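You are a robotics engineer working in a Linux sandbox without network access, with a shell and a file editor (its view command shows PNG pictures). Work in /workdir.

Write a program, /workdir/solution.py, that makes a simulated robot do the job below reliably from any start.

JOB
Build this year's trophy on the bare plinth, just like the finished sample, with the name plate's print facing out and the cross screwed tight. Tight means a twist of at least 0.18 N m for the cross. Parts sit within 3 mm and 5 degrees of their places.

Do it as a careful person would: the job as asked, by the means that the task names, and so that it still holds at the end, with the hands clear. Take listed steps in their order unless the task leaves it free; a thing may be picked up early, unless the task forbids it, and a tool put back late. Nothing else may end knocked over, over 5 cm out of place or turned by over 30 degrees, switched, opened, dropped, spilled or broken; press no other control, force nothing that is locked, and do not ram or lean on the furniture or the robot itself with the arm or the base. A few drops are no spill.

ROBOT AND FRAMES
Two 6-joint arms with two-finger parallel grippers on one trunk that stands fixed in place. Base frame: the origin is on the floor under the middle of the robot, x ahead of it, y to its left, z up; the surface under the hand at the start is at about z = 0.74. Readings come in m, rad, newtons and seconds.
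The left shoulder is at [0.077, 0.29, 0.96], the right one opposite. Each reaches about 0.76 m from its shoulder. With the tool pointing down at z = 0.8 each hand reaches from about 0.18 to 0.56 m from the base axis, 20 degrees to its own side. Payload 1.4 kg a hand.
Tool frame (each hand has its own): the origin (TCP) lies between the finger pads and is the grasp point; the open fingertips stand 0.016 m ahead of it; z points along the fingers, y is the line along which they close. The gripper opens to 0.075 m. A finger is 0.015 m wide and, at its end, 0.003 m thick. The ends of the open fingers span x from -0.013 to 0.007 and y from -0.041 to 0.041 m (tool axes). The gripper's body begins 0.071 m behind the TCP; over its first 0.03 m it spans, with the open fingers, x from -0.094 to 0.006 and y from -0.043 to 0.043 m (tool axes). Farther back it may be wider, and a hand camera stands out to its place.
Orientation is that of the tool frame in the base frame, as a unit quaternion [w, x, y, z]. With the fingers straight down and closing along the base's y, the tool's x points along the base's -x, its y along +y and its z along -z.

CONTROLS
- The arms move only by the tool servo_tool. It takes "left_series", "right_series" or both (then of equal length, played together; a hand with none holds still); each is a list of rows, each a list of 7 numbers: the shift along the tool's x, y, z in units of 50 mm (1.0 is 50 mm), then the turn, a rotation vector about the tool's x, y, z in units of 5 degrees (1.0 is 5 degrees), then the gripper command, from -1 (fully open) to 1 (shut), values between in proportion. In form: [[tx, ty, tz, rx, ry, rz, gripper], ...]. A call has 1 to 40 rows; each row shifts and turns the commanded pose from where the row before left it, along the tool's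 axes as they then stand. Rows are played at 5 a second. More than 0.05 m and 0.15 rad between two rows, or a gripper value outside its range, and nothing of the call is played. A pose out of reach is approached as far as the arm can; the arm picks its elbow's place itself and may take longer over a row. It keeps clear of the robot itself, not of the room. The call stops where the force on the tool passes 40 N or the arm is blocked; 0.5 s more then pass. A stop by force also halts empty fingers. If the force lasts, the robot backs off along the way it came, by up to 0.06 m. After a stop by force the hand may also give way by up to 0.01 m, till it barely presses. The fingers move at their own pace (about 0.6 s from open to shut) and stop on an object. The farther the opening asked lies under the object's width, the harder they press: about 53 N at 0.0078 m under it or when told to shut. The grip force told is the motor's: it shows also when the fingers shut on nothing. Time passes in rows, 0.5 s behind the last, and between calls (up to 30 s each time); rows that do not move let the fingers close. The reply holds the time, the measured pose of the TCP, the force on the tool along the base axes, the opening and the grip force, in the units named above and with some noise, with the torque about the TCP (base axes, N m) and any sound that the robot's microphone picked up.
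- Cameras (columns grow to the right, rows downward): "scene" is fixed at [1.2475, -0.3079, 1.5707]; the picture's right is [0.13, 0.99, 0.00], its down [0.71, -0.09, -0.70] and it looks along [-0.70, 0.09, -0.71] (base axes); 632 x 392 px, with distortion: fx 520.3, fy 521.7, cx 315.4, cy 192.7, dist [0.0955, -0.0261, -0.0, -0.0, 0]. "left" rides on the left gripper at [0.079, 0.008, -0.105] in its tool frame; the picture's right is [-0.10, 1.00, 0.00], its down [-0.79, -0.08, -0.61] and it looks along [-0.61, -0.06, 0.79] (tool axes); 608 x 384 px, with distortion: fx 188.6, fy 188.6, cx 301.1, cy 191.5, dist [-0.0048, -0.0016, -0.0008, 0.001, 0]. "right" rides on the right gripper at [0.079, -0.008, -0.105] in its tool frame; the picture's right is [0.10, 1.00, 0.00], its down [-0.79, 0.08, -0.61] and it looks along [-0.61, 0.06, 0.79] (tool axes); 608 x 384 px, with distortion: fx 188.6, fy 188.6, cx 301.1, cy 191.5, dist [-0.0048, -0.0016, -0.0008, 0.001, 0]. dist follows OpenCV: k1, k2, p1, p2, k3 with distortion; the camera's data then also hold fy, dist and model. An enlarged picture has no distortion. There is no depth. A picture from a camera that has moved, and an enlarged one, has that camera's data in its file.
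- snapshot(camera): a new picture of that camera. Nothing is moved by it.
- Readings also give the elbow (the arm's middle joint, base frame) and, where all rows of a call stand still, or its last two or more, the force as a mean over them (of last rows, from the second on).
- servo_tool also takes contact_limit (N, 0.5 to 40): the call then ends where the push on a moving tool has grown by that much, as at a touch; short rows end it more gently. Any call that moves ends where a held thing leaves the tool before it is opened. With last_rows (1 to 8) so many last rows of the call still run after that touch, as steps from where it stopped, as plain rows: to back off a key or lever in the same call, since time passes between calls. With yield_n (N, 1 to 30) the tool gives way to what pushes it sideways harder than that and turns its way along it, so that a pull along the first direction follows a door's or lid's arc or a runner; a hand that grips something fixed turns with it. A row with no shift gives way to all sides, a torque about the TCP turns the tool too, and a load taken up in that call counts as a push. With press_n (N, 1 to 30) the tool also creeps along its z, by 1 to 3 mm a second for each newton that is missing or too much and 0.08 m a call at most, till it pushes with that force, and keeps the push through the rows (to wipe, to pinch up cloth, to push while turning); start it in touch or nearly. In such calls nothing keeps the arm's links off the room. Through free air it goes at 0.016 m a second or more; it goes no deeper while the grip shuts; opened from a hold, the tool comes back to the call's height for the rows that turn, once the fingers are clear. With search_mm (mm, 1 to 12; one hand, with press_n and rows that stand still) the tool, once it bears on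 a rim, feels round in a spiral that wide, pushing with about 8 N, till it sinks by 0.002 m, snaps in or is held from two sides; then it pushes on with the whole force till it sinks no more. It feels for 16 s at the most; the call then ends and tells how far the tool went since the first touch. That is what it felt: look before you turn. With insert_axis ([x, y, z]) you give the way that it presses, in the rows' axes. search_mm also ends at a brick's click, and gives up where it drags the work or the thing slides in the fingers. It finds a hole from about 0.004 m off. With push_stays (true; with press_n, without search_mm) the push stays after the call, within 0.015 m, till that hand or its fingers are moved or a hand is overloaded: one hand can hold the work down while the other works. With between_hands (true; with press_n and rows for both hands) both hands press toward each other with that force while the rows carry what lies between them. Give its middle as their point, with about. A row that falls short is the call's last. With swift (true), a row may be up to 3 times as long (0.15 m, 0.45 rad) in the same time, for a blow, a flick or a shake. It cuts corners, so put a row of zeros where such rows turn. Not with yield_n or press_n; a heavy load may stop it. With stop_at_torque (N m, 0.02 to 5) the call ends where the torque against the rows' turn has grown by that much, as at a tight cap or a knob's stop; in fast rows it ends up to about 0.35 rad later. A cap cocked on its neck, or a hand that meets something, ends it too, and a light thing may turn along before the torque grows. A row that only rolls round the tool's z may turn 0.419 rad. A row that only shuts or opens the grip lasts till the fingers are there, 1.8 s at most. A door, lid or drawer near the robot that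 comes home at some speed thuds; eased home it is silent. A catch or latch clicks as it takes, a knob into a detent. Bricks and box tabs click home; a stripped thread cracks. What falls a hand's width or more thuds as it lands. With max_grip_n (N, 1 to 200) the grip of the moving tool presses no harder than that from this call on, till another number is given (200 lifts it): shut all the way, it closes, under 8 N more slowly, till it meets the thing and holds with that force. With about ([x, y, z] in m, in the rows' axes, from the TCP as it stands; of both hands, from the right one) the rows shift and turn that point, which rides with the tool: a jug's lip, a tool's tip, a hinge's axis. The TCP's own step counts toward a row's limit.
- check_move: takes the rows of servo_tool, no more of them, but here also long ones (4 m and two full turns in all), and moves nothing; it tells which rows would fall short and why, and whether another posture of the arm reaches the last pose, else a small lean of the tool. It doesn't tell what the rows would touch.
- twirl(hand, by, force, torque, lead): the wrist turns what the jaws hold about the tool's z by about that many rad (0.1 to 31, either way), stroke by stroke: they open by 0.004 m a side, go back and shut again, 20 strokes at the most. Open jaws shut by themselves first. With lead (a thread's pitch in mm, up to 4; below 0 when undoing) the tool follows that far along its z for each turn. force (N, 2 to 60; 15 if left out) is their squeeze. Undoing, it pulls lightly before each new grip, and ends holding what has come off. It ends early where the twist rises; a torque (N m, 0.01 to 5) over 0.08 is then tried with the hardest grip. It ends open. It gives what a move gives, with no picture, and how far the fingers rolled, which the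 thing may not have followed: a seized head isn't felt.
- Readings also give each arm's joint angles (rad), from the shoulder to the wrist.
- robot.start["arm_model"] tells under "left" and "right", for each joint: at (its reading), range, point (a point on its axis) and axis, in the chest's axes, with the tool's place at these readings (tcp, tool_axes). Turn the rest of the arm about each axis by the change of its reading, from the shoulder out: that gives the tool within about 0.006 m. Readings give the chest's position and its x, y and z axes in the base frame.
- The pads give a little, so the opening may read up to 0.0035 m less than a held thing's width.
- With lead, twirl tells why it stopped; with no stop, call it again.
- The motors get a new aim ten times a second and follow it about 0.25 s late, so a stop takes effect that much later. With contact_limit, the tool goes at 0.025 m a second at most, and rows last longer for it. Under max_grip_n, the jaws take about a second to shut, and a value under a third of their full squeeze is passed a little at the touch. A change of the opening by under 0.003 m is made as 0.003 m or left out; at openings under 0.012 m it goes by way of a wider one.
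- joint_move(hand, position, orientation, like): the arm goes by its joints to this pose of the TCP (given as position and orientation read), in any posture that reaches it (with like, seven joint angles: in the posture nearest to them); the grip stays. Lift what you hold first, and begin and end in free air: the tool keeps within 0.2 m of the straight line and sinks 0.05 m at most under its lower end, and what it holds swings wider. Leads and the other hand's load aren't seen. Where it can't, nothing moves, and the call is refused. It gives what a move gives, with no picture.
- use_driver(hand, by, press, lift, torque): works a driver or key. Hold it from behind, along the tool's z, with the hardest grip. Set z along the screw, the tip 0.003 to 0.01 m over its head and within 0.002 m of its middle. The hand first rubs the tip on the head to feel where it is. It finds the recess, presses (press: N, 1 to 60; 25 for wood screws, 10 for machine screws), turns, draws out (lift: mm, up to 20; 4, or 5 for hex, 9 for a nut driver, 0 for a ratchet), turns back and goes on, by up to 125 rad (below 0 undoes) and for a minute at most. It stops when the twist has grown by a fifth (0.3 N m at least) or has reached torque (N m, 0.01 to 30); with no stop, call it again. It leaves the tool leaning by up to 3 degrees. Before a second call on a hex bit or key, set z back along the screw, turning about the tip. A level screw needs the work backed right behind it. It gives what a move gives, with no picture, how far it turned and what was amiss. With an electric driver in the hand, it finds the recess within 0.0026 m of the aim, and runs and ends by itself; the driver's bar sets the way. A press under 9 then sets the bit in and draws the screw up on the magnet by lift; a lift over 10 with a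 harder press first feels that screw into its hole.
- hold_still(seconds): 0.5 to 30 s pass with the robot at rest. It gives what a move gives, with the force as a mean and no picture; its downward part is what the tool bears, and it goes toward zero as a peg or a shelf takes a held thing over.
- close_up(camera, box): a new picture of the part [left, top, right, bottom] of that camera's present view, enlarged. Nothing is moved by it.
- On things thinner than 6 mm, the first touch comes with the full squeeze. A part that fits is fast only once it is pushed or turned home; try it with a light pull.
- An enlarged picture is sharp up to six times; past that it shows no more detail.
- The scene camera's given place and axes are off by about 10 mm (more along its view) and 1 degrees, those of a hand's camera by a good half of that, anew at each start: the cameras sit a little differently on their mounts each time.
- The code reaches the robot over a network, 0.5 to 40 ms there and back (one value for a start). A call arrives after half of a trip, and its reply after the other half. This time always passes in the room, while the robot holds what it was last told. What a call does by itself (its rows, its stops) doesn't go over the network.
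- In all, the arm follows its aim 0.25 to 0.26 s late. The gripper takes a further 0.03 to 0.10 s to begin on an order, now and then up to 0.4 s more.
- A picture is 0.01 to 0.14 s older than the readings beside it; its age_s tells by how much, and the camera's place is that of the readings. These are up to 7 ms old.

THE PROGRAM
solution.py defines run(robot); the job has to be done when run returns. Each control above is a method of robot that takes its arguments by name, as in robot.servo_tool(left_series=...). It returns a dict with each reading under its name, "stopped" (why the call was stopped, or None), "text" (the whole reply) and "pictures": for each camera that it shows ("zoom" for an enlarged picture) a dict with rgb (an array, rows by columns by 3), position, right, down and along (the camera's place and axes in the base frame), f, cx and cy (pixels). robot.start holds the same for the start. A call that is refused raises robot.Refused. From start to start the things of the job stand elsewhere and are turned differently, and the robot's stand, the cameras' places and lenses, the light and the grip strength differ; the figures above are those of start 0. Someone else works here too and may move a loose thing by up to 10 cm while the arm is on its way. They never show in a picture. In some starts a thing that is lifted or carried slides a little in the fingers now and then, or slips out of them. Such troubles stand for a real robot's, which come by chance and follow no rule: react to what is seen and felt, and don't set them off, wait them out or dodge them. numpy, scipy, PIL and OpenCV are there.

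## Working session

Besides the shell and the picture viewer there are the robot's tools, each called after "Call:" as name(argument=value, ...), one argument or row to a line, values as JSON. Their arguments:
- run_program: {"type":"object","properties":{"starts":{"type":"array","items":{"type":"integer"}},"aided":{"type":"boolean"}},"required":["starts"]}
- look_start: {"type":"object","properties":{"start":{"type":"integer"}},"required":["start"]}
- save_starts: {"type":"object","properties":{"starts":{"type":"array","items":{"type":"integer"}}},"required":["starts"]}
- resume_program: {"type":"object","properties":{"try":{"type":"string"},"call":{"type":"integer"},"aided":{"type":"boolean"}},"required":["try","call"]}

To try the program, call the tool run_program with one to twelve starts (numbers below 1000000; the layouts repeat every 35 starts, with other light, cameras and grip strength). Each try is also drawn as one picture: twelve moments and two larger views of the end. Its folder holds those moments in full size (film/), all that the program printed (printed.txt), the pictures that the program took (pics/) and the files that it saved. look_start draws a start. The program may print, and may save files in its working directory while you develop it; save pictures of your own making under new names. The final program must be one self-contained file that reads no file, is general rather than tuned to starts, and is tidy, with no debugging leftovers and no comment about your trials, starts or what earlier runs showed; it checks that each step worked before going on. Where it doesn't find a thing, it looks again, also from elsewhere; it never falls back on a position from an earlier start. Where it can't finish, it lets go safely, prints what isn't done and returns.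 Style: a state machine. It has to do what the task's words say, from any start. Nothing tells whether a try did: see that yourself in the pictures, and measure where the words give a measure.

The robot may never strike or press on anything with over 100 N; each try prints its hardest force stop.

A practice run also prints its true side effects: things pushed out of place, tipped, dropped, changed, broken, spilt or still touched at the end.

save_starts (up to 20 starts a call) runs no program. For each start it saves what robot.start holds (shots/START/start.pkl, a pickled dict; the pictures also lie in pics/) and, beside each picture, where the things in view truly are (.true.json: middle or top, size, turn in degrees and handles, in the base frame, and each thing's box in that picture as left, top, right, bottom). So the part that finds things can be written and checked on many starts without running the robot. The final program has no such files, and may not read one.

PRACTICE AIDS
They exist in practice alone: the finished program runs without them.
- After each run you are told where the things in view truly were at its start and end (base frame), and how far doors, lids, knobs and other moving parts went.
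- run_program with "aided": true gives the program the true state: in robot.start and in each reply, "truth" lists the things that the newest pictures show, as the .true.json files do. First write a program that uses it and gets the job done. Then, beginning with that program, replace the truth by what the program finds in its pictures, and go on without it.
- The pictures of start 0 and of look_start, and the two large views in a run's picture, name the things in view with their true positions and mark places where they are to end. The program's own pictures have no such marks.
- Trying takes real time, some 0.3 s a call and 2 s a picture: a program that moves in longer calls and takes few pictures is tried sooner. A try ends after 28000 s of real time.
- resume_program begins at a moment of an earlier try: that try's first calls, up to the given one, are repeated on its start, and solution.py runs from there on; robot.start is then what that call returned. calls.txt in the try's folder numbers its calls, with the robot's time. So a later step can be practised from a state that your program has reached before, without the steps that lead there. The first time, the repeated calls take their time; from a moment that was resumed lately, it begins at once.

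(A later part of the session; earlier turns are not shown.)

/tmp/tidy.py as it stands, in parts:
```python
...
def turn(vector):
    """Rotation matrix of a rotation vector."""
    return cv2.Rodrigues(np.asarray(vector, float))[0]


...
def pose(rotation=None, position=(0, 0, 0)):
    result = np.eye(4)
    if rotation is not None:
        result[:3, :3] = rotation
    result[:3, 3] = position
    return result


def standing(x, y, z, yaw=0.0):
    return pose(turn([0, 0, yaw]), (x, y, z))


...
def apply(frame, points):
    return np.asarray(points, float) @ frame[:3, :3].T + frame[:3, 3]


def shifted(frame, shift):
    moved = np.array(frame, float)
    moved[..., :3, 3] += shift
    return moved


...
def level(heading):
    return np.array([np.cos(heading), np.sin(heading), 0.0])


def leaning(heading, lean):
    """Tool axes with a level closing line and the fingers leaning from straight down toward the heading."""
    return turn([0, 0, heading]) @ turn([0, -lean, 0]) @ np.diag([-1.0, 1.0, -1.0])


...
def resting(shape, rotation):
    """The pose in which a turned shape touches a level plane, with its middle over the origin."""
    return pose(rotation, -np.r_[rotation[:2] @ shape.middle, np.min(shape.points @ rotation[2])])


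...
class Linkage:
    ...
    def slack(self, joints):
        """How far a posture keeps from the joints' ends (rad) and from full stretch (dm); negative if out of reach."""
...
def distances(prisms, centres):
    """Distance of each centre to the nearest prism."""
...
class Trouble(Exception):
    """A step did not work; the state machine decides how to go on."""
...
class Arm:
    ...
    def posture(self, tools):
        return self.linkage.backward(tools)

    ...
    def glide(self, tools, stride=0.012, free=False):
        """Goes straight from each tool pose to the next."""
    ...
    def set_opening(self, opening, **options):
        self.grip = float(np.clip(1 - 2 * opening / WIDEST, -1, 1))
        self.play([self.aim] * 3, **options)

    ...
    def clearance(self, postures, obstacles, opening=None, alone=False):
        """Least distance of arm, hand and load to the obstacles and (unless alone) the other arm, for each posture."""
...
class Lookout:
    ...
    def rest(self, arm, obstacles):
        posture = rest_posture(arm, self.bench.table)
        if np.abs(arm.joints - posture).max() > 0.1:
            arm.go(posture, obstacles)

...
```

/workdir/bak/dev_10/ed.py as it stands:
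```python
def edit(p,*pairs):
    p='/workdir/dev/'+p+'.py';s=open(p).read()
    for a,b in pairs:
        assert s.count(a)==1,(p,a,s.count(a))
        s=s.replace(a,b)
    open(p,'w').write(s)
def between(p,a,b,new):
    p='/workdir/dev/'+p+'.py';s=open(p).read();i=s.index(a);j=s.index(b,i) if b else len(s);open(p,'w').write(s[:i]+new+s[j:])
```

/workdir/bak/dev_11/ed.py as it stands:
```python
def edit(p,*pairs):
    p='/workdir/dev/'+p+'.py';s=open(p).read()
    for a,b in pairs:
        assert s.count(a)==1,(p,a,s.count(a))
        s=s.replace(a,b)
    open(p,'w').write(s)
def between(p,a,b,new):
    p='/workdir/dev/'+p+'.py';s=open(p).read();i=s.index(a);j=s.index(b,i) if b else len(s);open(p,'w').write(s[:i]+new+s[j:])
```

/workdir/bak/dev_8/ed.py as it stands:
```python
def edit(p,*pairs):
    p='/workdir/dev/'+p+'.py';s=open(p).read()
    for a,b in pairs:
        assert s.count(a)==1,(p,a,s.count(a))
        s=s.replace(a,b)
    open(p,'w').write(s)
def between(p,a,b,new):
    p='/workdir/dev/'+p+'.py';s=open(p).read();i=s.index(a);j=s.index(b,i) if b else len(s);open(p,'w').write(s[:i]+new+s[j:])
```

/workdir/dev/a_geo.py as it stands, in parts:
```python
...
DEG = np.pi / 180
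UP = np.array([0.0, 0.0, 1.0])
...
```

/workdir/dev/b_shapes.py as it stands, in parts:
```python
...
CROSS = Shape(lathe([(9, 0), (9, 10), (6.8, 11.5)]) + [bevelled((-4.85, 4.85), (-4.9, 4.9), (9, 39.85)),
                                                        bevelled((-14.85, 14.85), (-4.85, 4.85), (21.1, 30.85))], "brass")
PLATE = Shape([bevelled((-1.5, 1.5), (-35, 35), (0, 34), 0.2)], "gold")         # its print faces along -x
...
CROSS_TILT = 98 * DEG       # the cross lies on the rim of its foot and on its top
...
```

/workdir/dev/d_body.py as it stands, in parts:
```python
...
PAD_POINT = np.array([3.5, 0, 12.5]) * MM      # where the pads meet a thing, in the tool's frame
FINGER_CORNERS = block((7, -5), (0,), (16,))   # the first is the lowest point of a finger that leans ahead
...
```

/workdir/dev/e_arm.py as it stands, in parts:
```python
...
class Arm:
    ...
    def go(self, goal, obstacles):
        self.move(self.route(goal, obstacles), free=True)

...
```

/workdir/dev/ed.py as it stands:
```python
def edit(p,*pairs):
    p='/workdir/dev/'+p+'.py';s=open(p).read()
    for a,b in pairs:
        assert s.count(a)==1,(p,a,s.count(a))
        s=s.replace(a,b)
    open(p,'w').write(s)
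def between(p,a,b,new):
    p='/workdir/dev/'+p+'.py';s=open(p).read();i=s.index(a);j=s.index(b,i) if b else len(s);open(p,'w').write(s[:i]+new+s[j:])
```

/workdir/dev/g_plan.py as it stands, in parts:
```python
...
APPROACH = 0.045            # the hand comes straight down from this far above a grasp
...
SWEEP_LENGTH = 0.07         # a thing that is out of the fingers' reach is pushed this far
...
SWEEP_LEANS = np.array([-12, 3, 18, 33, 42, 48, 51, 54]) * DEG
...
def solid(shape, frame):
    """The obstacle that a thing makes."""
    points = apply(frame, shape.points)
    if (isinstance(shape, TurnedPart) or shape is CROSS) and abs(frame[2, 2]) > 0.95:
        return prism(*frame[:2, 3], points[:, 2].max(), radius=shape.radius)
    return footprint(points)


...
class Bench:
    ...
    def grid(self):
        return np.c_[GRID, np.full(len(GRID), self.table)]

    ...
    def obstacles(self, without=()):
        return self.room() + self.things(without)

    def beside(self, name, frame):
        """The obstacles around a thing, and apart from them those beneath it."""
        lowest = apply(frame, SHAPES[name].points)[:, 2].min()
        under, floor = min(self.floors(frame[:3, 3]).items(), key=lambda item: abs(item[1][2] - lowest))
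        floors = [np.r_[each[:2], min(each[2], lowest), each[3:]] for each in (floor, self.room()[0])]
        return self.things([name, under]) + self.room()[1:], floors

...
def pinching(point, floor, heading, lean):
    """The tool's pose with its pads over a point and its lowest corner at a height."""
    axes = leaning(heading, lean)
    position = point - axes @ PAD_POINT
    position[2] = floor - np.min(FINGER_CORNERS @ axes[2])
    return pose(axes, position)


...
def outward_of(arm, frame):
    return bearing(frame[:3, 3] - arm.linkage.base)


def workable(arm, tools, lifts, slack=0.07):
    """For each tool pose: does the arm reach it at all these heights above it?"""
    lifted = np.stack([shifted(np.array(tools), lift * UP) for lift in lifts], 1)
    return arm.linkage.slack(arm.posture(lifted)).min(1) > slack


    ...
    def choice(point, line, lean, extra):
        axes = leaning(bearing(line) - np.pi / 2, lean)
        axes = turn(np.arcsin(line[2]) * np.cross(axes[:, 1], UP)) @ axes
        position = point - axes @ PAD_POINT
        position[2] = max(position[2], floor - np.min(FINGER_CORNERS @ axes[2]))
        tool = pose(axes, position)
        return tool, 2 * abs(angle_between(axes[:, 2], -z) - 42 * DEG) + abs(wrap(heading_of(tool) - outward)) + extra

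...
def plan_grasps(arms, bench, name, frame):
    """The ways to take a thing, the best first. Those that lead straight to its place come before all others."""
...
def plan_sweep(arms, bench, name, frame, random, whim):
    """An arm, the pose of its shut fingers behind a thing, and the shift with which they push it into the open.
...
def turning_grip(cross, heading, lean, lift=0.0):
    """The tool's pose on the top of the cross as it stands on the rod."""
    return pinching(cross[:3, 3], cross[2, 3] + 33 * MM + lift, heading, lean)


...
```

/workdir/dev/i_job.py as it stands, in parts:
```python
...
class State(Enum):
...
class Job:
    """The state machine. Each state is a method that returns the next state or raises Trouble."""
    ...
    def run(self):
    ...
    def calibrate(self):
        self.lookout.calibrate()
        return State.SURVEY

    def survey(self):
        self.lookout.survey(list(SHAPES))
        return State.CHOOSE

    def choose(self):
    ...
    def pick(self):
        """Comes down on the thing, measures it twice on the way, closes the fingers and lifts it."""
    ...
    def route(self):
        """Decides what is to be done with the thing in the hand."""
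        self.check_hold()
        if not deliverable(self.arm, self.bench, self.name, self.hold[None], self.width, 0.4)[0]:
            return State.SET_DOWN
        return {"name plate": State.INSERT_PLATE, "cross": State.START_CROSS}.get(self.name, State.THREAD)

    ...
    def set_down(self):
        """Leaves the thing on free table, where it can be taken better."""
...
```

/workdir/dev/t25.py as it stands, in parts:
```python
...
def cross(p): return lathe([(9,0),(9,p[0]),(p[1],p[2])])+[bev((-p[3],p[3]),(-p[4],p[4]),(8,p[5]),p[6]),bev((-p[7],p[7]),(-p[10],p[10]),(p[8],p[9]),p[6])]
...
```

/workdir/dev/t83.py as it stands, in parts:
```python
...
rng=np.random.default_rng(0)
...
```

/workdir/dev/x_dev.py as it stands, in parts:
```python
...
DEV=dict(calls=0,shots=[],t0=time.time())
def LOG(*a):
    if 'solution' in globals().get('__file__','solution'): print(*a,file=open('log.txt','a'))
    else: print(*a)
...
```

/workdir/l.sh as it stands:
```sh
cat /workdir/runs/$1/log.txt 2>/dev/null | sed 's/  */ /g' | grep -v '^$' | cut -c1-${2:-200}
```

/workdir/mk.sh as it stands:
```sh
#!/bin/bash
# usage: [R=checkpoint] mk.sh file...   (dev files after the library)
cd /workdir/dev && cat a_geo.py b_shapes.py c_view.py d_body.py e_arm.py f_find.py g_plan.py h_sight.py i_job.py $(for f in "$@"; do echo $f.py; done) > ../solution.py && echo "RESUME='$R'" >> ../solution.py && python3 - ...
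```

Call:
run_program(
  starts=[430,431,432,433,434,435],
)

```text
start 430: the program ran to its end; ended at 490 s after 326 calls; force stops 0; side effects: none; picture: runs/072_start430/film.png
truly, at the start (base frame, m): round foot middle [0.487, -0.119, 0.747], turned 8.0 degrees; large ring middle [0.585, -0.019, 0.745], turned 72.0 degrees; cone middle [0.357, 0.175, 0.753], turned 94.0 degrees; medium ring middle [0.563, -0.335, 0.745], turned 57.0 degrees; stem middle [0.593, -0.113, 0.757], turned -168.0 degrees; small ring middle [0.416, 0.328, 0.745], turned -59.0 degrees; collar middle [0.638, 0.27, 0.747], turned 93.0 degrees; neck middle [0.323, -0.089, 0.747], turned 36.0 degrees; crown middle [0.335, -0.011, 0.756], turned 158.0 degrees; name plate middle [0.462, -0.271, 0.76], turned -81.0 degrees; cross middle [0.61, 0.176, 0.748], turned -150.0 degrees; bare plinth middle [0.47, 0.09, 0.84], turned -90.0 degrees; plate holder middle [0.462, -0.271, 0.746], turned -81.0 degrees
truly, at the end (base frame, m): round foot middle [0.487, -0.119, 0.747], turned 8.0 degrees; large ring middle [0.585, -0.019, 0.745], turned 72.0 degrees; cone middle [0.357, 0.175, 0.753], turned 94.0 degrees; medium ring middle [0.563, -0.335, 0.745], turned 57.0 degrees; stem middle [0.593, -0.113, 0.757], turned -168.0 degrees; small ring middle [0.416, 0.328, 0.745], turned -59.0 degrees; collar middle [0.638, 0.27, 0.747], turned 93.0 degrees; neck middle [0.323, -0.089, 0.747], turned 36.0 degrees; crown middle [0.333, 0.051, 0.756], turned 143.0 degrees; name plate middle [0.462, -0.271, 0.76], turned -81.0 degrees; cross middle [0.393, -0.426, 0.748], turned 63.0 degrees; bare plinth middle [0.47, 0.09, 0.84], turned -90.0 degrees; plate holder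 middle [0.462, -0.271, 0.746], turned -81.0 degrees
Trouble in ROUTE: the cross has left the hand
>> cross [0.681, 0.195, 0.742] r 0.629 OK picks 3 calls 84
Trouble in ROUTE: the crown has left the hand
>> crown [0.671, -0.159, 0.742] r 0.627 OK picks 3 calls 103
real time 398

start 431: the program ran to its end; ended at 412 s after 279 calls; force stops 0; side effects: none; picture: runs/072_start431/film.png
truly, at the start (base frame, m): round foot middle [0.327, -0.362, 0.747], turned -27.0 degrees; large ring middle [0.269, -0.05, 0.745], turned -39.0 degrees; cone middle [0.32, 0.311, 0.753], turned 82.0 degrees; medium ring middle [0.39, -0.219, 0.745], turned -175.0 degrees; stem middle [0.43, -0.268, 0.757], turned -101.0 degrees; small ring middle [0.478, 0.237, 0.745], turned 58.0 degrees; collar middle [0.493, -0.126, 0.747], turned -8.0 degrees; neck middle [0.361, -0.147, 0.747], turned -91.0 degrees; crown middle [0.341, 0.119, 0.756], turned -96.0 degrees; name plate middle [0.625, -0.181, 0.76], turned -125.0 degrees; cross middle [0.313, -0.267, 0.748], turned -160.0 degrees; bare plinth middle [0.42, -0.01, 0.84], turned -90.0 degrees; finished trophy middle [0.576, 0.102, 0.857], turned -89.0 degrees; plate holder middle [0.625, -0.181, 0.746], turned -125.0 degrees
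truly, at the end (base frame, m): round foot middle [0.327, -0.362, 0.747], turned -27.0 degrees; large ring middle [0.269, -0.05, 0.745], turned -39.0 degrees; cone middle [0.32, 0.311, 0.753], turned 82.0 degrees; medium ring middle [0.373, -0.517, 0.745], turned 140.0 degrees; stem middle [0.43, -0.268, 0.757], turned -101.0 degrees; small ring middle [0.478, 0.237, 0.745], turned 58.0 degrees; collar middle [0.493, -0.126, 0.747], turned -8.0 degrees; neck middle [0.361, -0.147, 0.747], turned -91.0 degrees; crown middle [0.341, 0.119, 0.756], turned -96.0 degrees; name plate middle [0.625, -0.181, 0.76], turned -125.0 degrees; cross middle [0.4, 0.361, 0.754], turned -168.0 degrees; pencil middle [0.773, -0.494, 0.829], turned -29.0 degrees; pen middle [0.776, -0.525, 0.815], turned 29.0 degrees; plate holder middle [0.625, -0.181, 0.746], turned -125.0 degrees; pen pot middle [0.8, -0.51, 0.789], turned -90.0 degrees; pen middle [0.799, -0.538, 0.815], turned 91.0 degrees
Trouble in ROUTE: the cross has left the hand
>> cross [0.696, -0.291, 0.739] r 0.636 OK picks 3 calls 88
Trouble in ROUTE: the medium ring has left the hand
>> medium ring [0.631, -0.036, 0.739] r 0.629 OK picks 2 calls 57
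real time 323

start 432: the program ran to its end; ended at 406 s after 274 calls; force stops 0; side effects: none; picture: runs/072_start432/film.png
truly, at the start (base frame, m): round foot middle [0.328, -0.244, 0.747], turned 104.0 degrees; large ring middle [0.431, -0.047, 0.745], turned 84.0 degrees; cone middle [0.303, 0.209, 0.753], turned -66.0 degrees; medium ring middle [0.366, -0.141, 0.745], turned -37.0 degrees; stem middle [0.56, -0.151, 0.757], turned -152.0 degrees; small ring middle [0.298, 0.135, 0.745], turned -9.0 degrees; collar middle [0.391, 0.263, 0.747], turned 57.0 degrees; neck middle [0.262, -0.153, 0.747], turned -3.0 degrees; crown middle [0.52, 0.343, 0.756], turned -102.0 degrees; name plate middle [0.434, -0.234, 0.76], turned -80.0 degrees; cross middle [0.58, -0.065, 0.748], turned -155.0 degrees; bare plinth middle [0.47, 0.09, 0.84], turned -90.0 degrees; plate holder middle [0.434, -0.234, 0.746], turned -80.0 degrees; finished trophy middle [0.672, 0.215, 0.857], turned -66.0 degrees
truly, at the end (base frame, m): round foot middle [0.328, -0.244, 0.747], turned 104.0 degrees; large ring middle [0.431, -0.047, 0.745], turned 84.0 degrees; cone middle [0.303, 0.209, 0.753], turned -66.0 degrees; medium ring middle [0.366, -0.141, 0.745], turned -37.0 degrees; stem middle [0.56, -0.151, 0.757], turned -152.0 degrees; small ring middle [0.298, 0.135, 0.745], turned -9.0 degrees; collar middle [0.446, 0.331, 0.747], turned 50.0 degrees; neck middle [0.262, -0.153, 0.747], turned -3.0 degrees; crown middle [0.52, 0.343, 0.756], turned -102.0 degrees; name plate middle [0.434, -0.234, 0.76], turned -80.0 degrees; cross middle [0.444, -0.384, 0.748], turned 83.0 degrees; bare plinth middle [0.47, 0.09, 0.84], turned -90.0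 degrees; finished trophy middle [0.672, 0.215, 0.857], turned -66.0 degrees; sample sign middle [0.703, 0.38, 0.76], turned -90.0 degrees; plate holder middle [0.434, -0.234, 0.746], turned -80.0 degrees
Trouble in ROUTE: the cross has left the hand
>> cross [0.69, -0.353, 0.742] r 0.633 OK picks 3 calls 80
Trouble in ROUTE: the collar has left the hand
>> collar [0.651, 0.071, 0.742] r 0.633 OK picks 2 calls 71
real time 313

start 433: the program ran to its end; ended at 414 s after 278 calls; force stops 0; side effects: none; picture: runs/072_start433/film.png
truly, at the start (base frame, m): round foot middle [0.553, -0.239, 0.747], turned 33.0 degrees; large ring middle [0.316, 0.212, 0.745], turned 115.0 degrees; cone middle [0.27, 0.077, 0.753], turned -55.0 degrees; medium ring middle [0.533, -0.044, 0.745], turned -143.0 degrees; stem middle [0.478, -0.2, 0.757], turned 171.0 degrees; small ring middle [0.409, 0.176, 0.745], turned 108.0 degrees; collar middle [0.551, 0.05, 0.747], turned 138.0 degrees; neck middle [0.607, -0.119, 0.747], turned 82.0 degrees; crown middle [0.349, -0.014, 0.756], turned 171.0 degrees; name plate middle [0.487, -0.438, 0.76], turned -71.0 degrees; cross middle [0.452, 0.009, 0.748], turned -83.0 degrees; bare plinth middle [0.42, -0.11, 0.84], turned -90.0 degrees; plate holder middle [0.487, -0.438, 0.746], turned -71.0 degrees; sample sign middle [0.653, 0.18, 0.76], turned -90.0 degrees
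truly, at the end (base frame, m): round foot middle [0.553, -0.239, 0.747], turned 33.0 degrees; large ring middle [0.316, 0.212, 0.745], turned 115.0 degrees; cone middle [0.27, 0.077, 0.753], turned -55.0 degrees; medium ring middle [0.533, -0.044, 0.745], turned -143.0 degrees; stem middle [0.384, -0.519, 0.757], turned 24.0 degrees; small ring middle [0.409, 0.176, 0.745], turned 108.0 degrees; collar middle [0.551, 0.05, 0.747], turned 138.0 degrees; neck middle [0.607, -0.119, 0.747], turned 82.0 degrees; crown middle [0.349, -0.014, 0.756], turned 171.0 degrees; name plate middle [0.487, -0.438, 0.76], turned -71.0 degrees; cross middle [0.266, -0.52, 0.748], turned 39.0 degrees; plate holder middle [0.487, -0.438, 0.746], turned -71.0 degrees; pencil middle [0.773, -0.594, 0.829], turned -29.0 degrees; pen middle [0.776, -0.625, 0.815], turned 29.0 degrees; bare plinth middle [0.42, -0.11, 0.84], turned -90.0 degrees; marker pen middle [0.803, -0.593, 0.811], turned 17.0 degrees
Trouble in ROUTE: the cross has left the hand
>> cross [0.697, 0.387, 0.741] r 0.643 OK picks 3 calls 84
Trouble in ROUTE: the stem has left the hand
>> stem [0.725, -0.367, 0.741] r 0.668 OK picks 2 calls 67
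real time 327

start 434: the program ran to its end; ended at 460 s after 313 calls; force stops 0; side effects: none; picture: runs/072_start434/film.png
truly, at the start (base frame, m): round foot middle [0.539, -0.298, 0.747], turned -144.0 degrees; large ring middle [0.533, -0.069, 0.745], turned -11.0 degrees; cone middle [0.343, 0.098, 0.753], turned -165.0 degrees; medium ring middle [0.302, -0.408, 0.745], turned 32.0 degrees; stem middle [0.215, -0.251, 0.757], turned -154.0 degrees; small ring middle [0.278, 0.061, 0.745], turned -13.0 degrees; collar middle [0.267, 0.133, 0.747], turned 165.0 degrees; neck middle [0.439, -0.191, 0.747], turned -67.0 degrees; crown middle [0.224, -0.047, 0.756], turned 29.0 degrees; name plate middle [0.348, -0.26, 0.76], turned -118.0 degrees; cross middle [0.441, -0.427, 0.748], turned 2.0 degrees; bare plinth middle [0.37, -0.06, 0.84], turned -90.0 degrees; plate holder middle [0.348, -0.26, 0.746], turned -118.0 degrees; sample sign middle [0.603, 0.23, 0.76], turned -90.0 degrees; finished trophy middle [0.671, 0.028, 0.857], turned -74.0 degrees
truly, at the end (base frame, m): round foot middle [0.539, -0.298, 0.747], turned -144.0 degrees; large ring middle [0.533, -0.069, 0.745], turned -11.0 degrees; cone middle [0.343, 0.098, 0.753], turned -165.0 degrees; medium ring middle [0.38, -0.522, 0.745], turned -60.0 degrees; stem middle [0.215, -0.251, 0.757], turned -154.0 degrees; small ring middle [0.278, 0.061, 0.745], turned -13.0 degrees; collar middle [0.267, 0.133, 0.747], turned 165.0 degrees; neck middle [0.439, -0.191, 0.747], turned -67.0 degrees; crown middle [0.224, -0.047, 0.756], turned 29.0 degrees; name plate middle [0.348, -0.26, 0.76], turned -118.0 degrees; cross middle [0.424, -0.365, 0.748],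 turned 80.0 degrees; plate holder middle [0.348, -0.26, 0.746], turned -118.0 degrees; pencil middle [0.723, -0.544, 0.829], turned -29.0 degrees; pen middle [0.726, -0.575, 0.815], turned 29.0 degrees; pen pot middle [0.75, -0.56, 0.789], turned -90.0 degrees; marker pen middle [0.753, -0.543, 0.811], turned 17.0 degrees
Trouble in ROUTE: the cross has left the hand
Trouble in PICK: no hand can get at the cross
>> cross [0.663, -0.07, 0.74] r 0.646 OK picks 6 calls 128
Trouble in ROUTE: the medium ring has left the hand
>> medium ring [0.7, -0.463, 0.74] r 0.660 OK picks 2 calls 56
real time 359

start 435: the program ran to its end; ended at 439 s after 291 calls; force stops 0; side effects: none; picture: runs/072_start435/film.png
truly, at the start (base frame, m): round foot middle [0.402, -0.38, 0.747], turned -31.0 degrees; large ring middle [0.497, -0.073, 0.745], turned -100.0 degrees; cone middle [0.236, 0.08, 0.753], turned 116.0 degrees; medium ring middle [0.182, -0.044, 0.745], turned -115.0 degrees; stem middle [0.413, -0.194, 0.757], turned 121.0 degrees; small ring middle [0.304, 0.167, 0.745], turned 59.0 degrees; collar middle [0.362, 0.186, 0.747], turned 149.0 degrees; neck middle [0.266, -0.209, 0.747], turned -107.0 degrees; crown middle [0.302, 0.319, 0.756], turned 9.0 degrees; name plate middle [0.522, -0.225, 0.76], turned -64.0 degrees; cross middle [0.325, -0.114, 0.748], turned -94.0 degrees; bare plinth middle [0.37, 0.04, 0.84], turned -90.0 degrees; plate holder middle [0.522, -0.225, 0.746], turned -64.0 degrees; finished trophy middle [0.654, 0.147, 0.857], turned -115.0 degrees; sample sign middle [0.603, 0.33, 0.76], turned -90.0 degrees
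truly, at the end (base frame, m): round foot middle [0.402, -0.38, 0.747], turned -31.0 degrees; large ring middle [0.497, -0.073, 0.745], turned -100.0 degrees; cone middle [0.236, 0.08, 0.753], turned 116.0 degrees; medium ring middle [0.182, -0.044, 0.745], turned -115.0 degrees; stem middle [0.413, -0.194, 0.757], turned 121.0 degrees; small ring middle [0.304, 0.167, 0.745], turned 59.0 degrees; collar middle [0.365, 0.514, 0.747], turned -144.0 degrees; neck middle [0.266, -0.209, 0.747], turned -107.0 degrees; crown middle [0.302, 0.319, 0.756], turned 9.0 degrees; name plate middle [0.522, -0.225, 0.76], turned -64.0 degrees; cross middle [0.365, 0.356, 0.748], turned 101.0 degrees; sample sign middle [0.603, 0.33, 0.76], turned -90.0 degrees; plate holder middle [0.522, -0.225, 0.746], turned -64.0 degrees
Trouble in ROUTE: the cross has left the hand
>> cross [0.695, -0.319, 0.741] r 0.635 OK picks 3 calls 99
Trouble in ROUTE: the collar has left the hand
>> collar [0.696, 0.458, 0.741] r 0.655 OK picks 2 calls 58
real time 344
```

```bash
cd /workdir && for s in 430 431 432 433 434 435; do echo "--- $s"; sh l.sh 072_start$s 170 | grep -E "####|sweep|TROUBLE| pick " ; done; cat dev/e28.py
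```

```text
--- 430
114[43] pick cross left 30.00 -62.42 25.12 0.05 up [ 0. 0.99 -0.14] at [0.63 0.14 0.75] pad [-0. 0.28 25.96]
#### drop cross [0.68 0.2 0.74]
138[47] TROUBLE the cross has left the hand
154[50] pick cross left 36.00 -11.47 25.88 0.05 up [ 0. 0.99 -0.14] at [0.71 0.19 0.75] pad [ 0. 0.39 25.95]
180[57] pick cross right -6.00 48.78 1.66 0.05 up [-0. 0.99 -0.14] at [0.28 0.03 0.75] pad [ 0. -0.13 26.02]
210[64] pick crown right 45.00 44.75 1.28 0.05 up [0. 0. 1.] at [ 0.34 -0.02 0.74] pad [ 0. -0. 17.95]
#### drop crown [ 0.67 -0.16 0.74]
255[68] TROUBLE the crown has left the hand
270[70] pick crown right 45.00 -10.55 34.85 0.05 up [-0.04 0.94 0.35] at [ 0.68 -0.15 0.75] pad [-0. 0. 18.5]
298[77] pick crown right -24.00 92.25 1.95 0.05 up [-0.01 0.94 0.35] at [ 0.3 -0.06 0.75] pad [-0. -0. 18.5]
--- 431
106[39] pick cross right -6.00 108.90 3.00 0.05 up [ 0. 0.99 -0.14] at [ 0.33 -0.28 0.75] pad [ 0. -0.13 26.02]
#### drop cross [ 0.7 -0.29 0.74]
130[43] TROUBLE the cross has left the hand
145[45] pick cross right 51.00 60.17 115.27 0.06 up [-0.96 0.02 0.27] at [ 0.68 -0.3 0.75] pad [-0. 0. 20.]
173[52] pick cross left -6.00 -28.35 2.03 0.03 up [-0.96 0. 0.27] at [0.36 0.2 0.75] pad [-0. -0. 26.]
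206[60] pick medium ring right 45.00 -1.56 1.42 0.05 up [0. 0. 1.] at [ 0.4 -0.22 0.74] pad [-0. 0. 7.45]
#### drop medium ring [ 0.63 -0.04 0.74]
230[64] TROUBLE the medium ring has left the hand
246[67] pick medium ring right 42.00 40.05 2.37 0.05 up [0. 0. 1.] at [ 0.63 -0.03 0.74] pad [0. 0. 7.44]
--- 432
99[38] pick cross right 30.00 21.42 22.72 0.06 up [ 0. 0.99 -0.14] at [ 0.58 -0.1 0.75] pad [ 0. -0.56 20. ]
#### drop cross [ 0.69 -0.35 0.74]
124[42] TROUBLE the cross has left the hand
139[44] pick cross right 39.00 -1.81 23.32 0.06 up [-0. 0.99 -0.14] at [ 0.7 -0.37 0.75] pad [ 0. -0.42 19.98]
166[51] pick cross right -6.00 -29.98 1.38 0.05 up [-0. 0.99 -0.14] at [ 0.36 -0.47 0.75] pad [ 0. -0.13 26.02]
191[58] pick collar left 45.00 -7.96 1.12 0.05 up [0. 0. 1.] at [0.4 0.25 0.74] pad [0. 0. 8.45]
#### drop collar [0.65 0.07 0.74]
215[62] TROUBLE the collar has left the hand
231[65] pick collar left 42.00 -21.23 6.08 0.05 up [ 0. -0. 1.] at [0.66 0.07 0.74] pad [ 0. -0. 8.44]
--- 433
100[39] pick cross left -3.00 6.89 22.78 0.05 up [ 0. 0.99 -0.14] at [0.46 0.02 0.75] pad [-0. -0.55 26.08]
#### drop cross [0.7 0.39 0.74]
126[43] TROUBLE the cross has left the hand
142[46] pick cross left 42.00 21.11 25.59 0.05 up [-0. 0.99 -0.14] at [0.73 0.4 0.75] pad [-0. 0.44 25.94]
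168[53] pick cross right -6.00 89.45 1.90 0.05 up [ 0. 0.99 -0.14] at [ 0.26 -0.02 0.75] pad [-0. -0.13 26.02]
197[60] pick stem right 45.00 89.34 2.90 0.04 up [0. 0. 1.] at [ 0.47 -0.2 0.74] pad [-0. -0. 27.95]
#### drop stem [ 0.72 -0.37 0.74]
221[64] TROUBLE the stem has left the hand
236[66] pick stem right 48.00 9.52 2.70 0.04 up [-0. 0. 1.] at [ 0.73 -0.36 0.74] pad [-0. 0. 27.94]
--- 434
105[42] pick cross right -6.00 -87.57 2.78 0.05 up [ 0. 0.99 -0.14] at [ 0.44 -0.4 0.75] pad [-0. -0.13 26.02]
#### drop cross [ 0.66 -0.07 0.74]
127[46] TROUBLE the cross has left the hand
142[48] TROUBLE no hand can get at the cross
161[53] sweep right 54.00 39.82 [ 60.62 -35. 0. ] [-21.05 12.15 2.89]
180[59] sweep right 51.00 18.08 [ 35. -60.62 0. ] [-5.23 29.57 2.92]
191[62] pick cross right 51.00 5.35 23.95 0.06 up [ 0. 0.99 -0.14] at [ 0.71 -0.12 0.75] pad [-0. -0.42 19.98]
220[69] pick cross right -6.00 -30.04 1.60 0.05 up [ 0. 0.99 -0.14] at [ 0.4 -0.43 0.75] pad [-0. -0.13 26.02]
245[76] pick medium ring right 45.00 36.44 1.94 0.05 up [0. 0. 1.] at [ 0.3 -0.4 0.74] pad [ 0. -0. 7.45]
#### drop medium ring [ 0.7 -0.46 0.74]
268[80] TROUBLE the medium ring has left the hand
283[82] pick medium ring right 45.00 -14.29 2.10 0.05 up [0. 0. 1.] at [ 0.7 -0.46 0.74] pad [0. 0. 7.45]
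--- 435
108[43] pick cross right -6.00 -5.41 22.03 0.05 up [ 0. 0.99 -0.14] at [ 0.35 -0.12 0.75] pad [ 0. -0.13 26.02]
#### drop cross [ 0.69 -0.32 0.74]
132[47] TROUBLE the cross has left the hand
147[49] pick cross right 42.00 11.13 25.60 0.05 up [-0. 0.99 -0.14] at [ 0.74 -0.32 0.75] pad [-0. 0.44 25.94]
173[57] pick cross left -9.00 -70.75 1.89 0.05 up [ 0. 0.99 -0.14] at [ 0.25 -0.07 0.75] pad [ 0. 0.28 25.96]
221[64] pick collar left 45.00 -19.92 1.11 0.05 up [0. 0. 1.] at [0.37 0.19 0.74] pad [-0. 0. 8.45]
#### drop collar [0.7 0.46 0.74]
244[68] TROUBLE the collar has left the hand
260[71] pick collar left 54.00 -16.09 3.56 0.05 up [0. 0. 1.] at [0.7 0.46 0.74] pad [0. 0. 8.39]
STOP_AFTER=6
def peek(J,n):
    T={t['name']:t for t in J.robot.snapshot(camera='scene').get('truth',())}
    LOG('      truth',[(t['centre'],t['yaw'],t['tilt']) for t in (T.get(n),) if t])
_choose=Job.choose
Job.choose=lambda J: State.DONE if 'name plate' in J.bench.built else _choose(J)
def main(robot):
    if RESUME: J=restore(RESUME,robot);J.robot=robot;J.run();return
    J=Job(robot);J.calibrate();B=J.bench;L=J.lookout;L.survey(list(SHAPES));rng=np.random.default_rng(int(B.plinth[0,3]*1e7))
    n=J.name='name plate';J.pick();A=J.arm;J.check_hold();p0=J.held[:3,3]
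    u=rng.random()
    if u<.6:
        A.glide([shifted(A.tool,rng.uniform((-.008,-.008,-.02),(.008,.008,.03)))],.004)
        A.set_opening(J.width+.016);A.set_opening(0);J.state=State.ROUTE
    else:
        DEV['slip']=A.side,rng.uniform(.1,.7),J.width;L.rest(A.other,B.obstacles());J.state=State.INSERT_PLATE
    J.run();print('picks',J.picks[n],'calls',DEV['calls'],B.built)
```

```bash
cd /workdir/dev && python3 - <<'E'
from ed import *
between('g_plan','def plan_sweep(','def turning_grip(','''def plan_sweep(arms, bench, name, frame, random, whim):
    """An arm, the pose of its shut fingers behind a thing, and the shift with which they push it into the open.

    A plate that stands is pushed over onto its back. The greater the whim, the more the way is left to chance.
    """
    shape, things, choices = SHAPES[name], bench.things([name]) + bench.room()[1:], []
    points, middle, shares = apply(frame, shape.points), apply(frame, shape.middle), np.linspace(0, 1, 5)[:, None]
    floor = max(middle[2] - 0.002, points[:, 2].min())
    for way in map(level, np.arange(0, 360, 15) * DEG):
        room = distances(things, points + shares[..., None] * SWEEP_LENGTH * way).min(1)
        if room.min() < min(room[0], 0) - 0.003 or np.sum(cdist(bench.grid[bench.bare], [middle + 0.1 * way]) < 0.06) < 3:
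            continue
        behind = middle + (np.min((points - middle) @ way) - 0.008) * way
        reach = min(np.linalg.norm((middle + SWEEP_LENGTH * way - arm.linkage.base)[:2]) for arm in arms)
        drawback = 0.5 * max(reach, 0.55) - min(room[-1], 0.04) - 0.2 * (shape is PLATE) * way @ frame[:3, 0] + whim * random.random()
        for arm in arms:
            tools = np.array([pinching(behind + across * np.cross(UP, way), floor, outward_of(arm, frame) + aside, lean)
                              for across in np.array([0, -0.5, 0.5]) * np.abs((points - middle) @ np.cross(UP, way)).max()
                              for aside in np.arange(-80, 81, 20) * DEG for lean in SWEEP_LEANS])
            shifts = [APPROACH * UP, SWEEP_LENGTH * way + APPROACH * UP, *(shares * SWEEP_LENGTH * way)]
            postures = arm.posture(np.stack([shifted(tools, shift) for shift in shifts]))
            keep = arm.linkage.slack(postures).min(0) > 0.03
            if not keep.any():
                continue
            tools, postures = tools[keep], postures[:, keep]
            gaps = np.min([arm.clearance(each, things, 0.0, alone=True) for each in postures], 0)
            gaps = np.minimum(gaps, arm.clearance(postures[2], [solid(shape, frame)], 0.0, alone=True) + 0.004)
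            heights = arm.clearance(postures[2], bench.beside(name, frame)[1], 0.0, alone=True)
            costs = (drawback + np.linalg.norm(tools @ np.r_[PAD_POINT, 1] - np.r_[behind, 1], axis=1)
                     - 6 * np.minimum(gaps, 0.008) - 6 * np.minimum(heights, 0.003))
            choices += [(costs[index], arm, tools[index], SWEEP_LENGTH * way)
                        for index in np.flatnonzero((gaps > 0.001) & (heights > -0.001))]
    if not choices:
        raise Trouble("no hand can get at the %s" % name)
    return min(choices, key=lambda choice: choice[0])[1:]


''')
E
cat > e37.py <<'E'
STOP_AFTER=6
def peek(J,n):
    T={t['name']:t for t in J.robot.snapshot(camera='scene').get('truth',())}
def hook(f):
    def g(J):
        DEV['ok']=True;return State.DONE
    return g
Job.thread=hook(Job.thread);Job.start_cross=hook(Job.start_cross)
_choose=Job.choose
def main(robot):
    global SHAPES
    J=Job(robot);J.calibrate();B=J.bench;L=J.lookout;L.survey(list(SHAPES));rng=np.random.default_rng(int(B.plinth[0,3]*1e7))
    for n in ['cross','cross']:
        SHAPES={n:SHAPES[n],**SHAPES};J.name=n;c0=DEV['calls'];J.troubles.clear();J.picks.clear()
        try:
            for _ in range(4):
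                if J.choose() is State.PICK and J.pick() is State.ROUTE: break
            A=J.arm;s=J.route();DEV['ok']=False;L.rest(A.other,B.obstacles());C=[]
            for _ in range(3000):
                r=rng.uniform(.61,.68);b=rng.uniform(-.7,.3)*np.sign(A.linkage.base[1]);p=np.r_[A.linkage.base[:2],B.table]+r*level(b)
                if np.min([np.linalg.norm(p[:2]-a.linkage.base[:2]) for a in J.arms])<.6: continue
                t=pose(leaning(b+rng.uniform(-.8,.8),rng.uniform(40,56)*DEG),p);f=t@J.hold
                t=shifted(t,np.r_[p[:2]-apply(f,SHAPES[n].middle)[:2],B.table+.004-min(apply(f,SHAPES[n].points)[:,2].min(),apply(t,FINGER_CORNERS)[:,2].min())])
                if not workable(A,[t],(0,APPROACH),.02)[0] or distances(B.things([n]),p)<.035 or (cdist(B.grid[B.bare],[p])<.06).sum()<5: continue
                if A.clearance(A.posture(t),B.obstacles([n]),.05,alone=True)[0]>.003:
                    fs=[shifted(g,np.r_[(p-apply(g,CROSS.middle))[:2],0]) for g in [standing(*p,y*DEG)@resting(CROSS,turn([CROSS_TILT,0,0])) for y in (0,45,90,135)]]
                    C.append((sum(len(plan_grasps(J.arms,B,n,g))>0 for g in fs),len(C),t,p,r))
                    if len(C)>=12: break
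            if not C: print('no far place');J.set_down();continue
            k,_,t,p,r=min(C)
            A.go(A.posture(shifted(t,APPROACH*UP)),B.obstacles());A.glide([t],.01)
            A.set_opening(J.width+.016);A.glide([shifted(A.tool,APPROACH*UP)]);A.set_opening(0);J.state=State.ROUTE
            LOG('#### drop',n,p,k);J.run();print('>>',n,p.round(3).tolist(),'r %.3f'%r,'OK' if DEV['ok'] else 'FAIL','picks',J.picks[n],'calls',DEV['calls']-c0)
            if not DEV['ok']: return
            if J.hold is not None: J.set_down()
        except Trouble as t:
            print('setup trouble',n,t)
            if J.hold is not None: return
E
OMP_NUM_THREADS=1 python3 t83.py | head -12; cd ..; ./mk.sh x_truth x_dev e37
```

```text
plinth [0.49 0.07 0.77] sample [0.8  0.1  0.77] 27.235541309769992 0.7421111725573021 [array([0.73, 0.36, 0.83, 0.06, 0.04, 1.52, 0.  ])]
[0.62 0.16 0.75] 0.7421111725573021 0.7613593188906365
30 [0.]; 33 [0.]; 36 [0.]; 39 [0.]; 42 [0.]; 45 [0.]; 48 [0.]; 51 [0.]; 54 [0.]; 57 [-0.]; 60 [-0.01]; 63 [-0.02]; 
(0.675, 0.097) 8 gap 0.023 grasps 0 left lean 51 heading -40 shift [-0.05  0.05  0.  ] floor [0.01] 1.4s
(0.675, 0.097) -172 gap 0.022 grasps 0 left lean 51 heading -39 shift [-0.05  0.05  0.  ] floor [0.01] 1.5s
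(0.675, 0.097) 60 gap 0.024 grasps 5 left lean 54 heading -41 shift [-0.07  0.    0.  ] floor [0.01] 1.5s
(0.675, 0.097) 100 gap 0.026 grasps 0 left lean 54 heading -41 shift [-0.06  0.04  0.  ] floor [0.01] 1.4s
(0.7, 0.097) 8 gap 0.001 grasps 0 left lean 54 heading -39 shift [-0.04  0.06  0.  ] floor [0.01] 0.7s
(0.7, 0.097) -172 gap -0.000 grasps 0 left lean 54 heading -38 shift [-0.04  0.06  0.  ] floor [0.01] 0.7s
(0.7, 0.097) 60 gap 0.002 grasps 0 left lean 54 heading -40 shift [-0.   -0.07  0.  ] floor [0.01] 0.7s
(0.7, 0.097) 100 gap 0.004 grasps 0 left lean 54 heading -40 shift [-0.   -0.07  0.  ] floor [0.01] 0.8s
(0.72, 0.1) 8 gap -0.018 grasps 0 no hand can get at the cross
```

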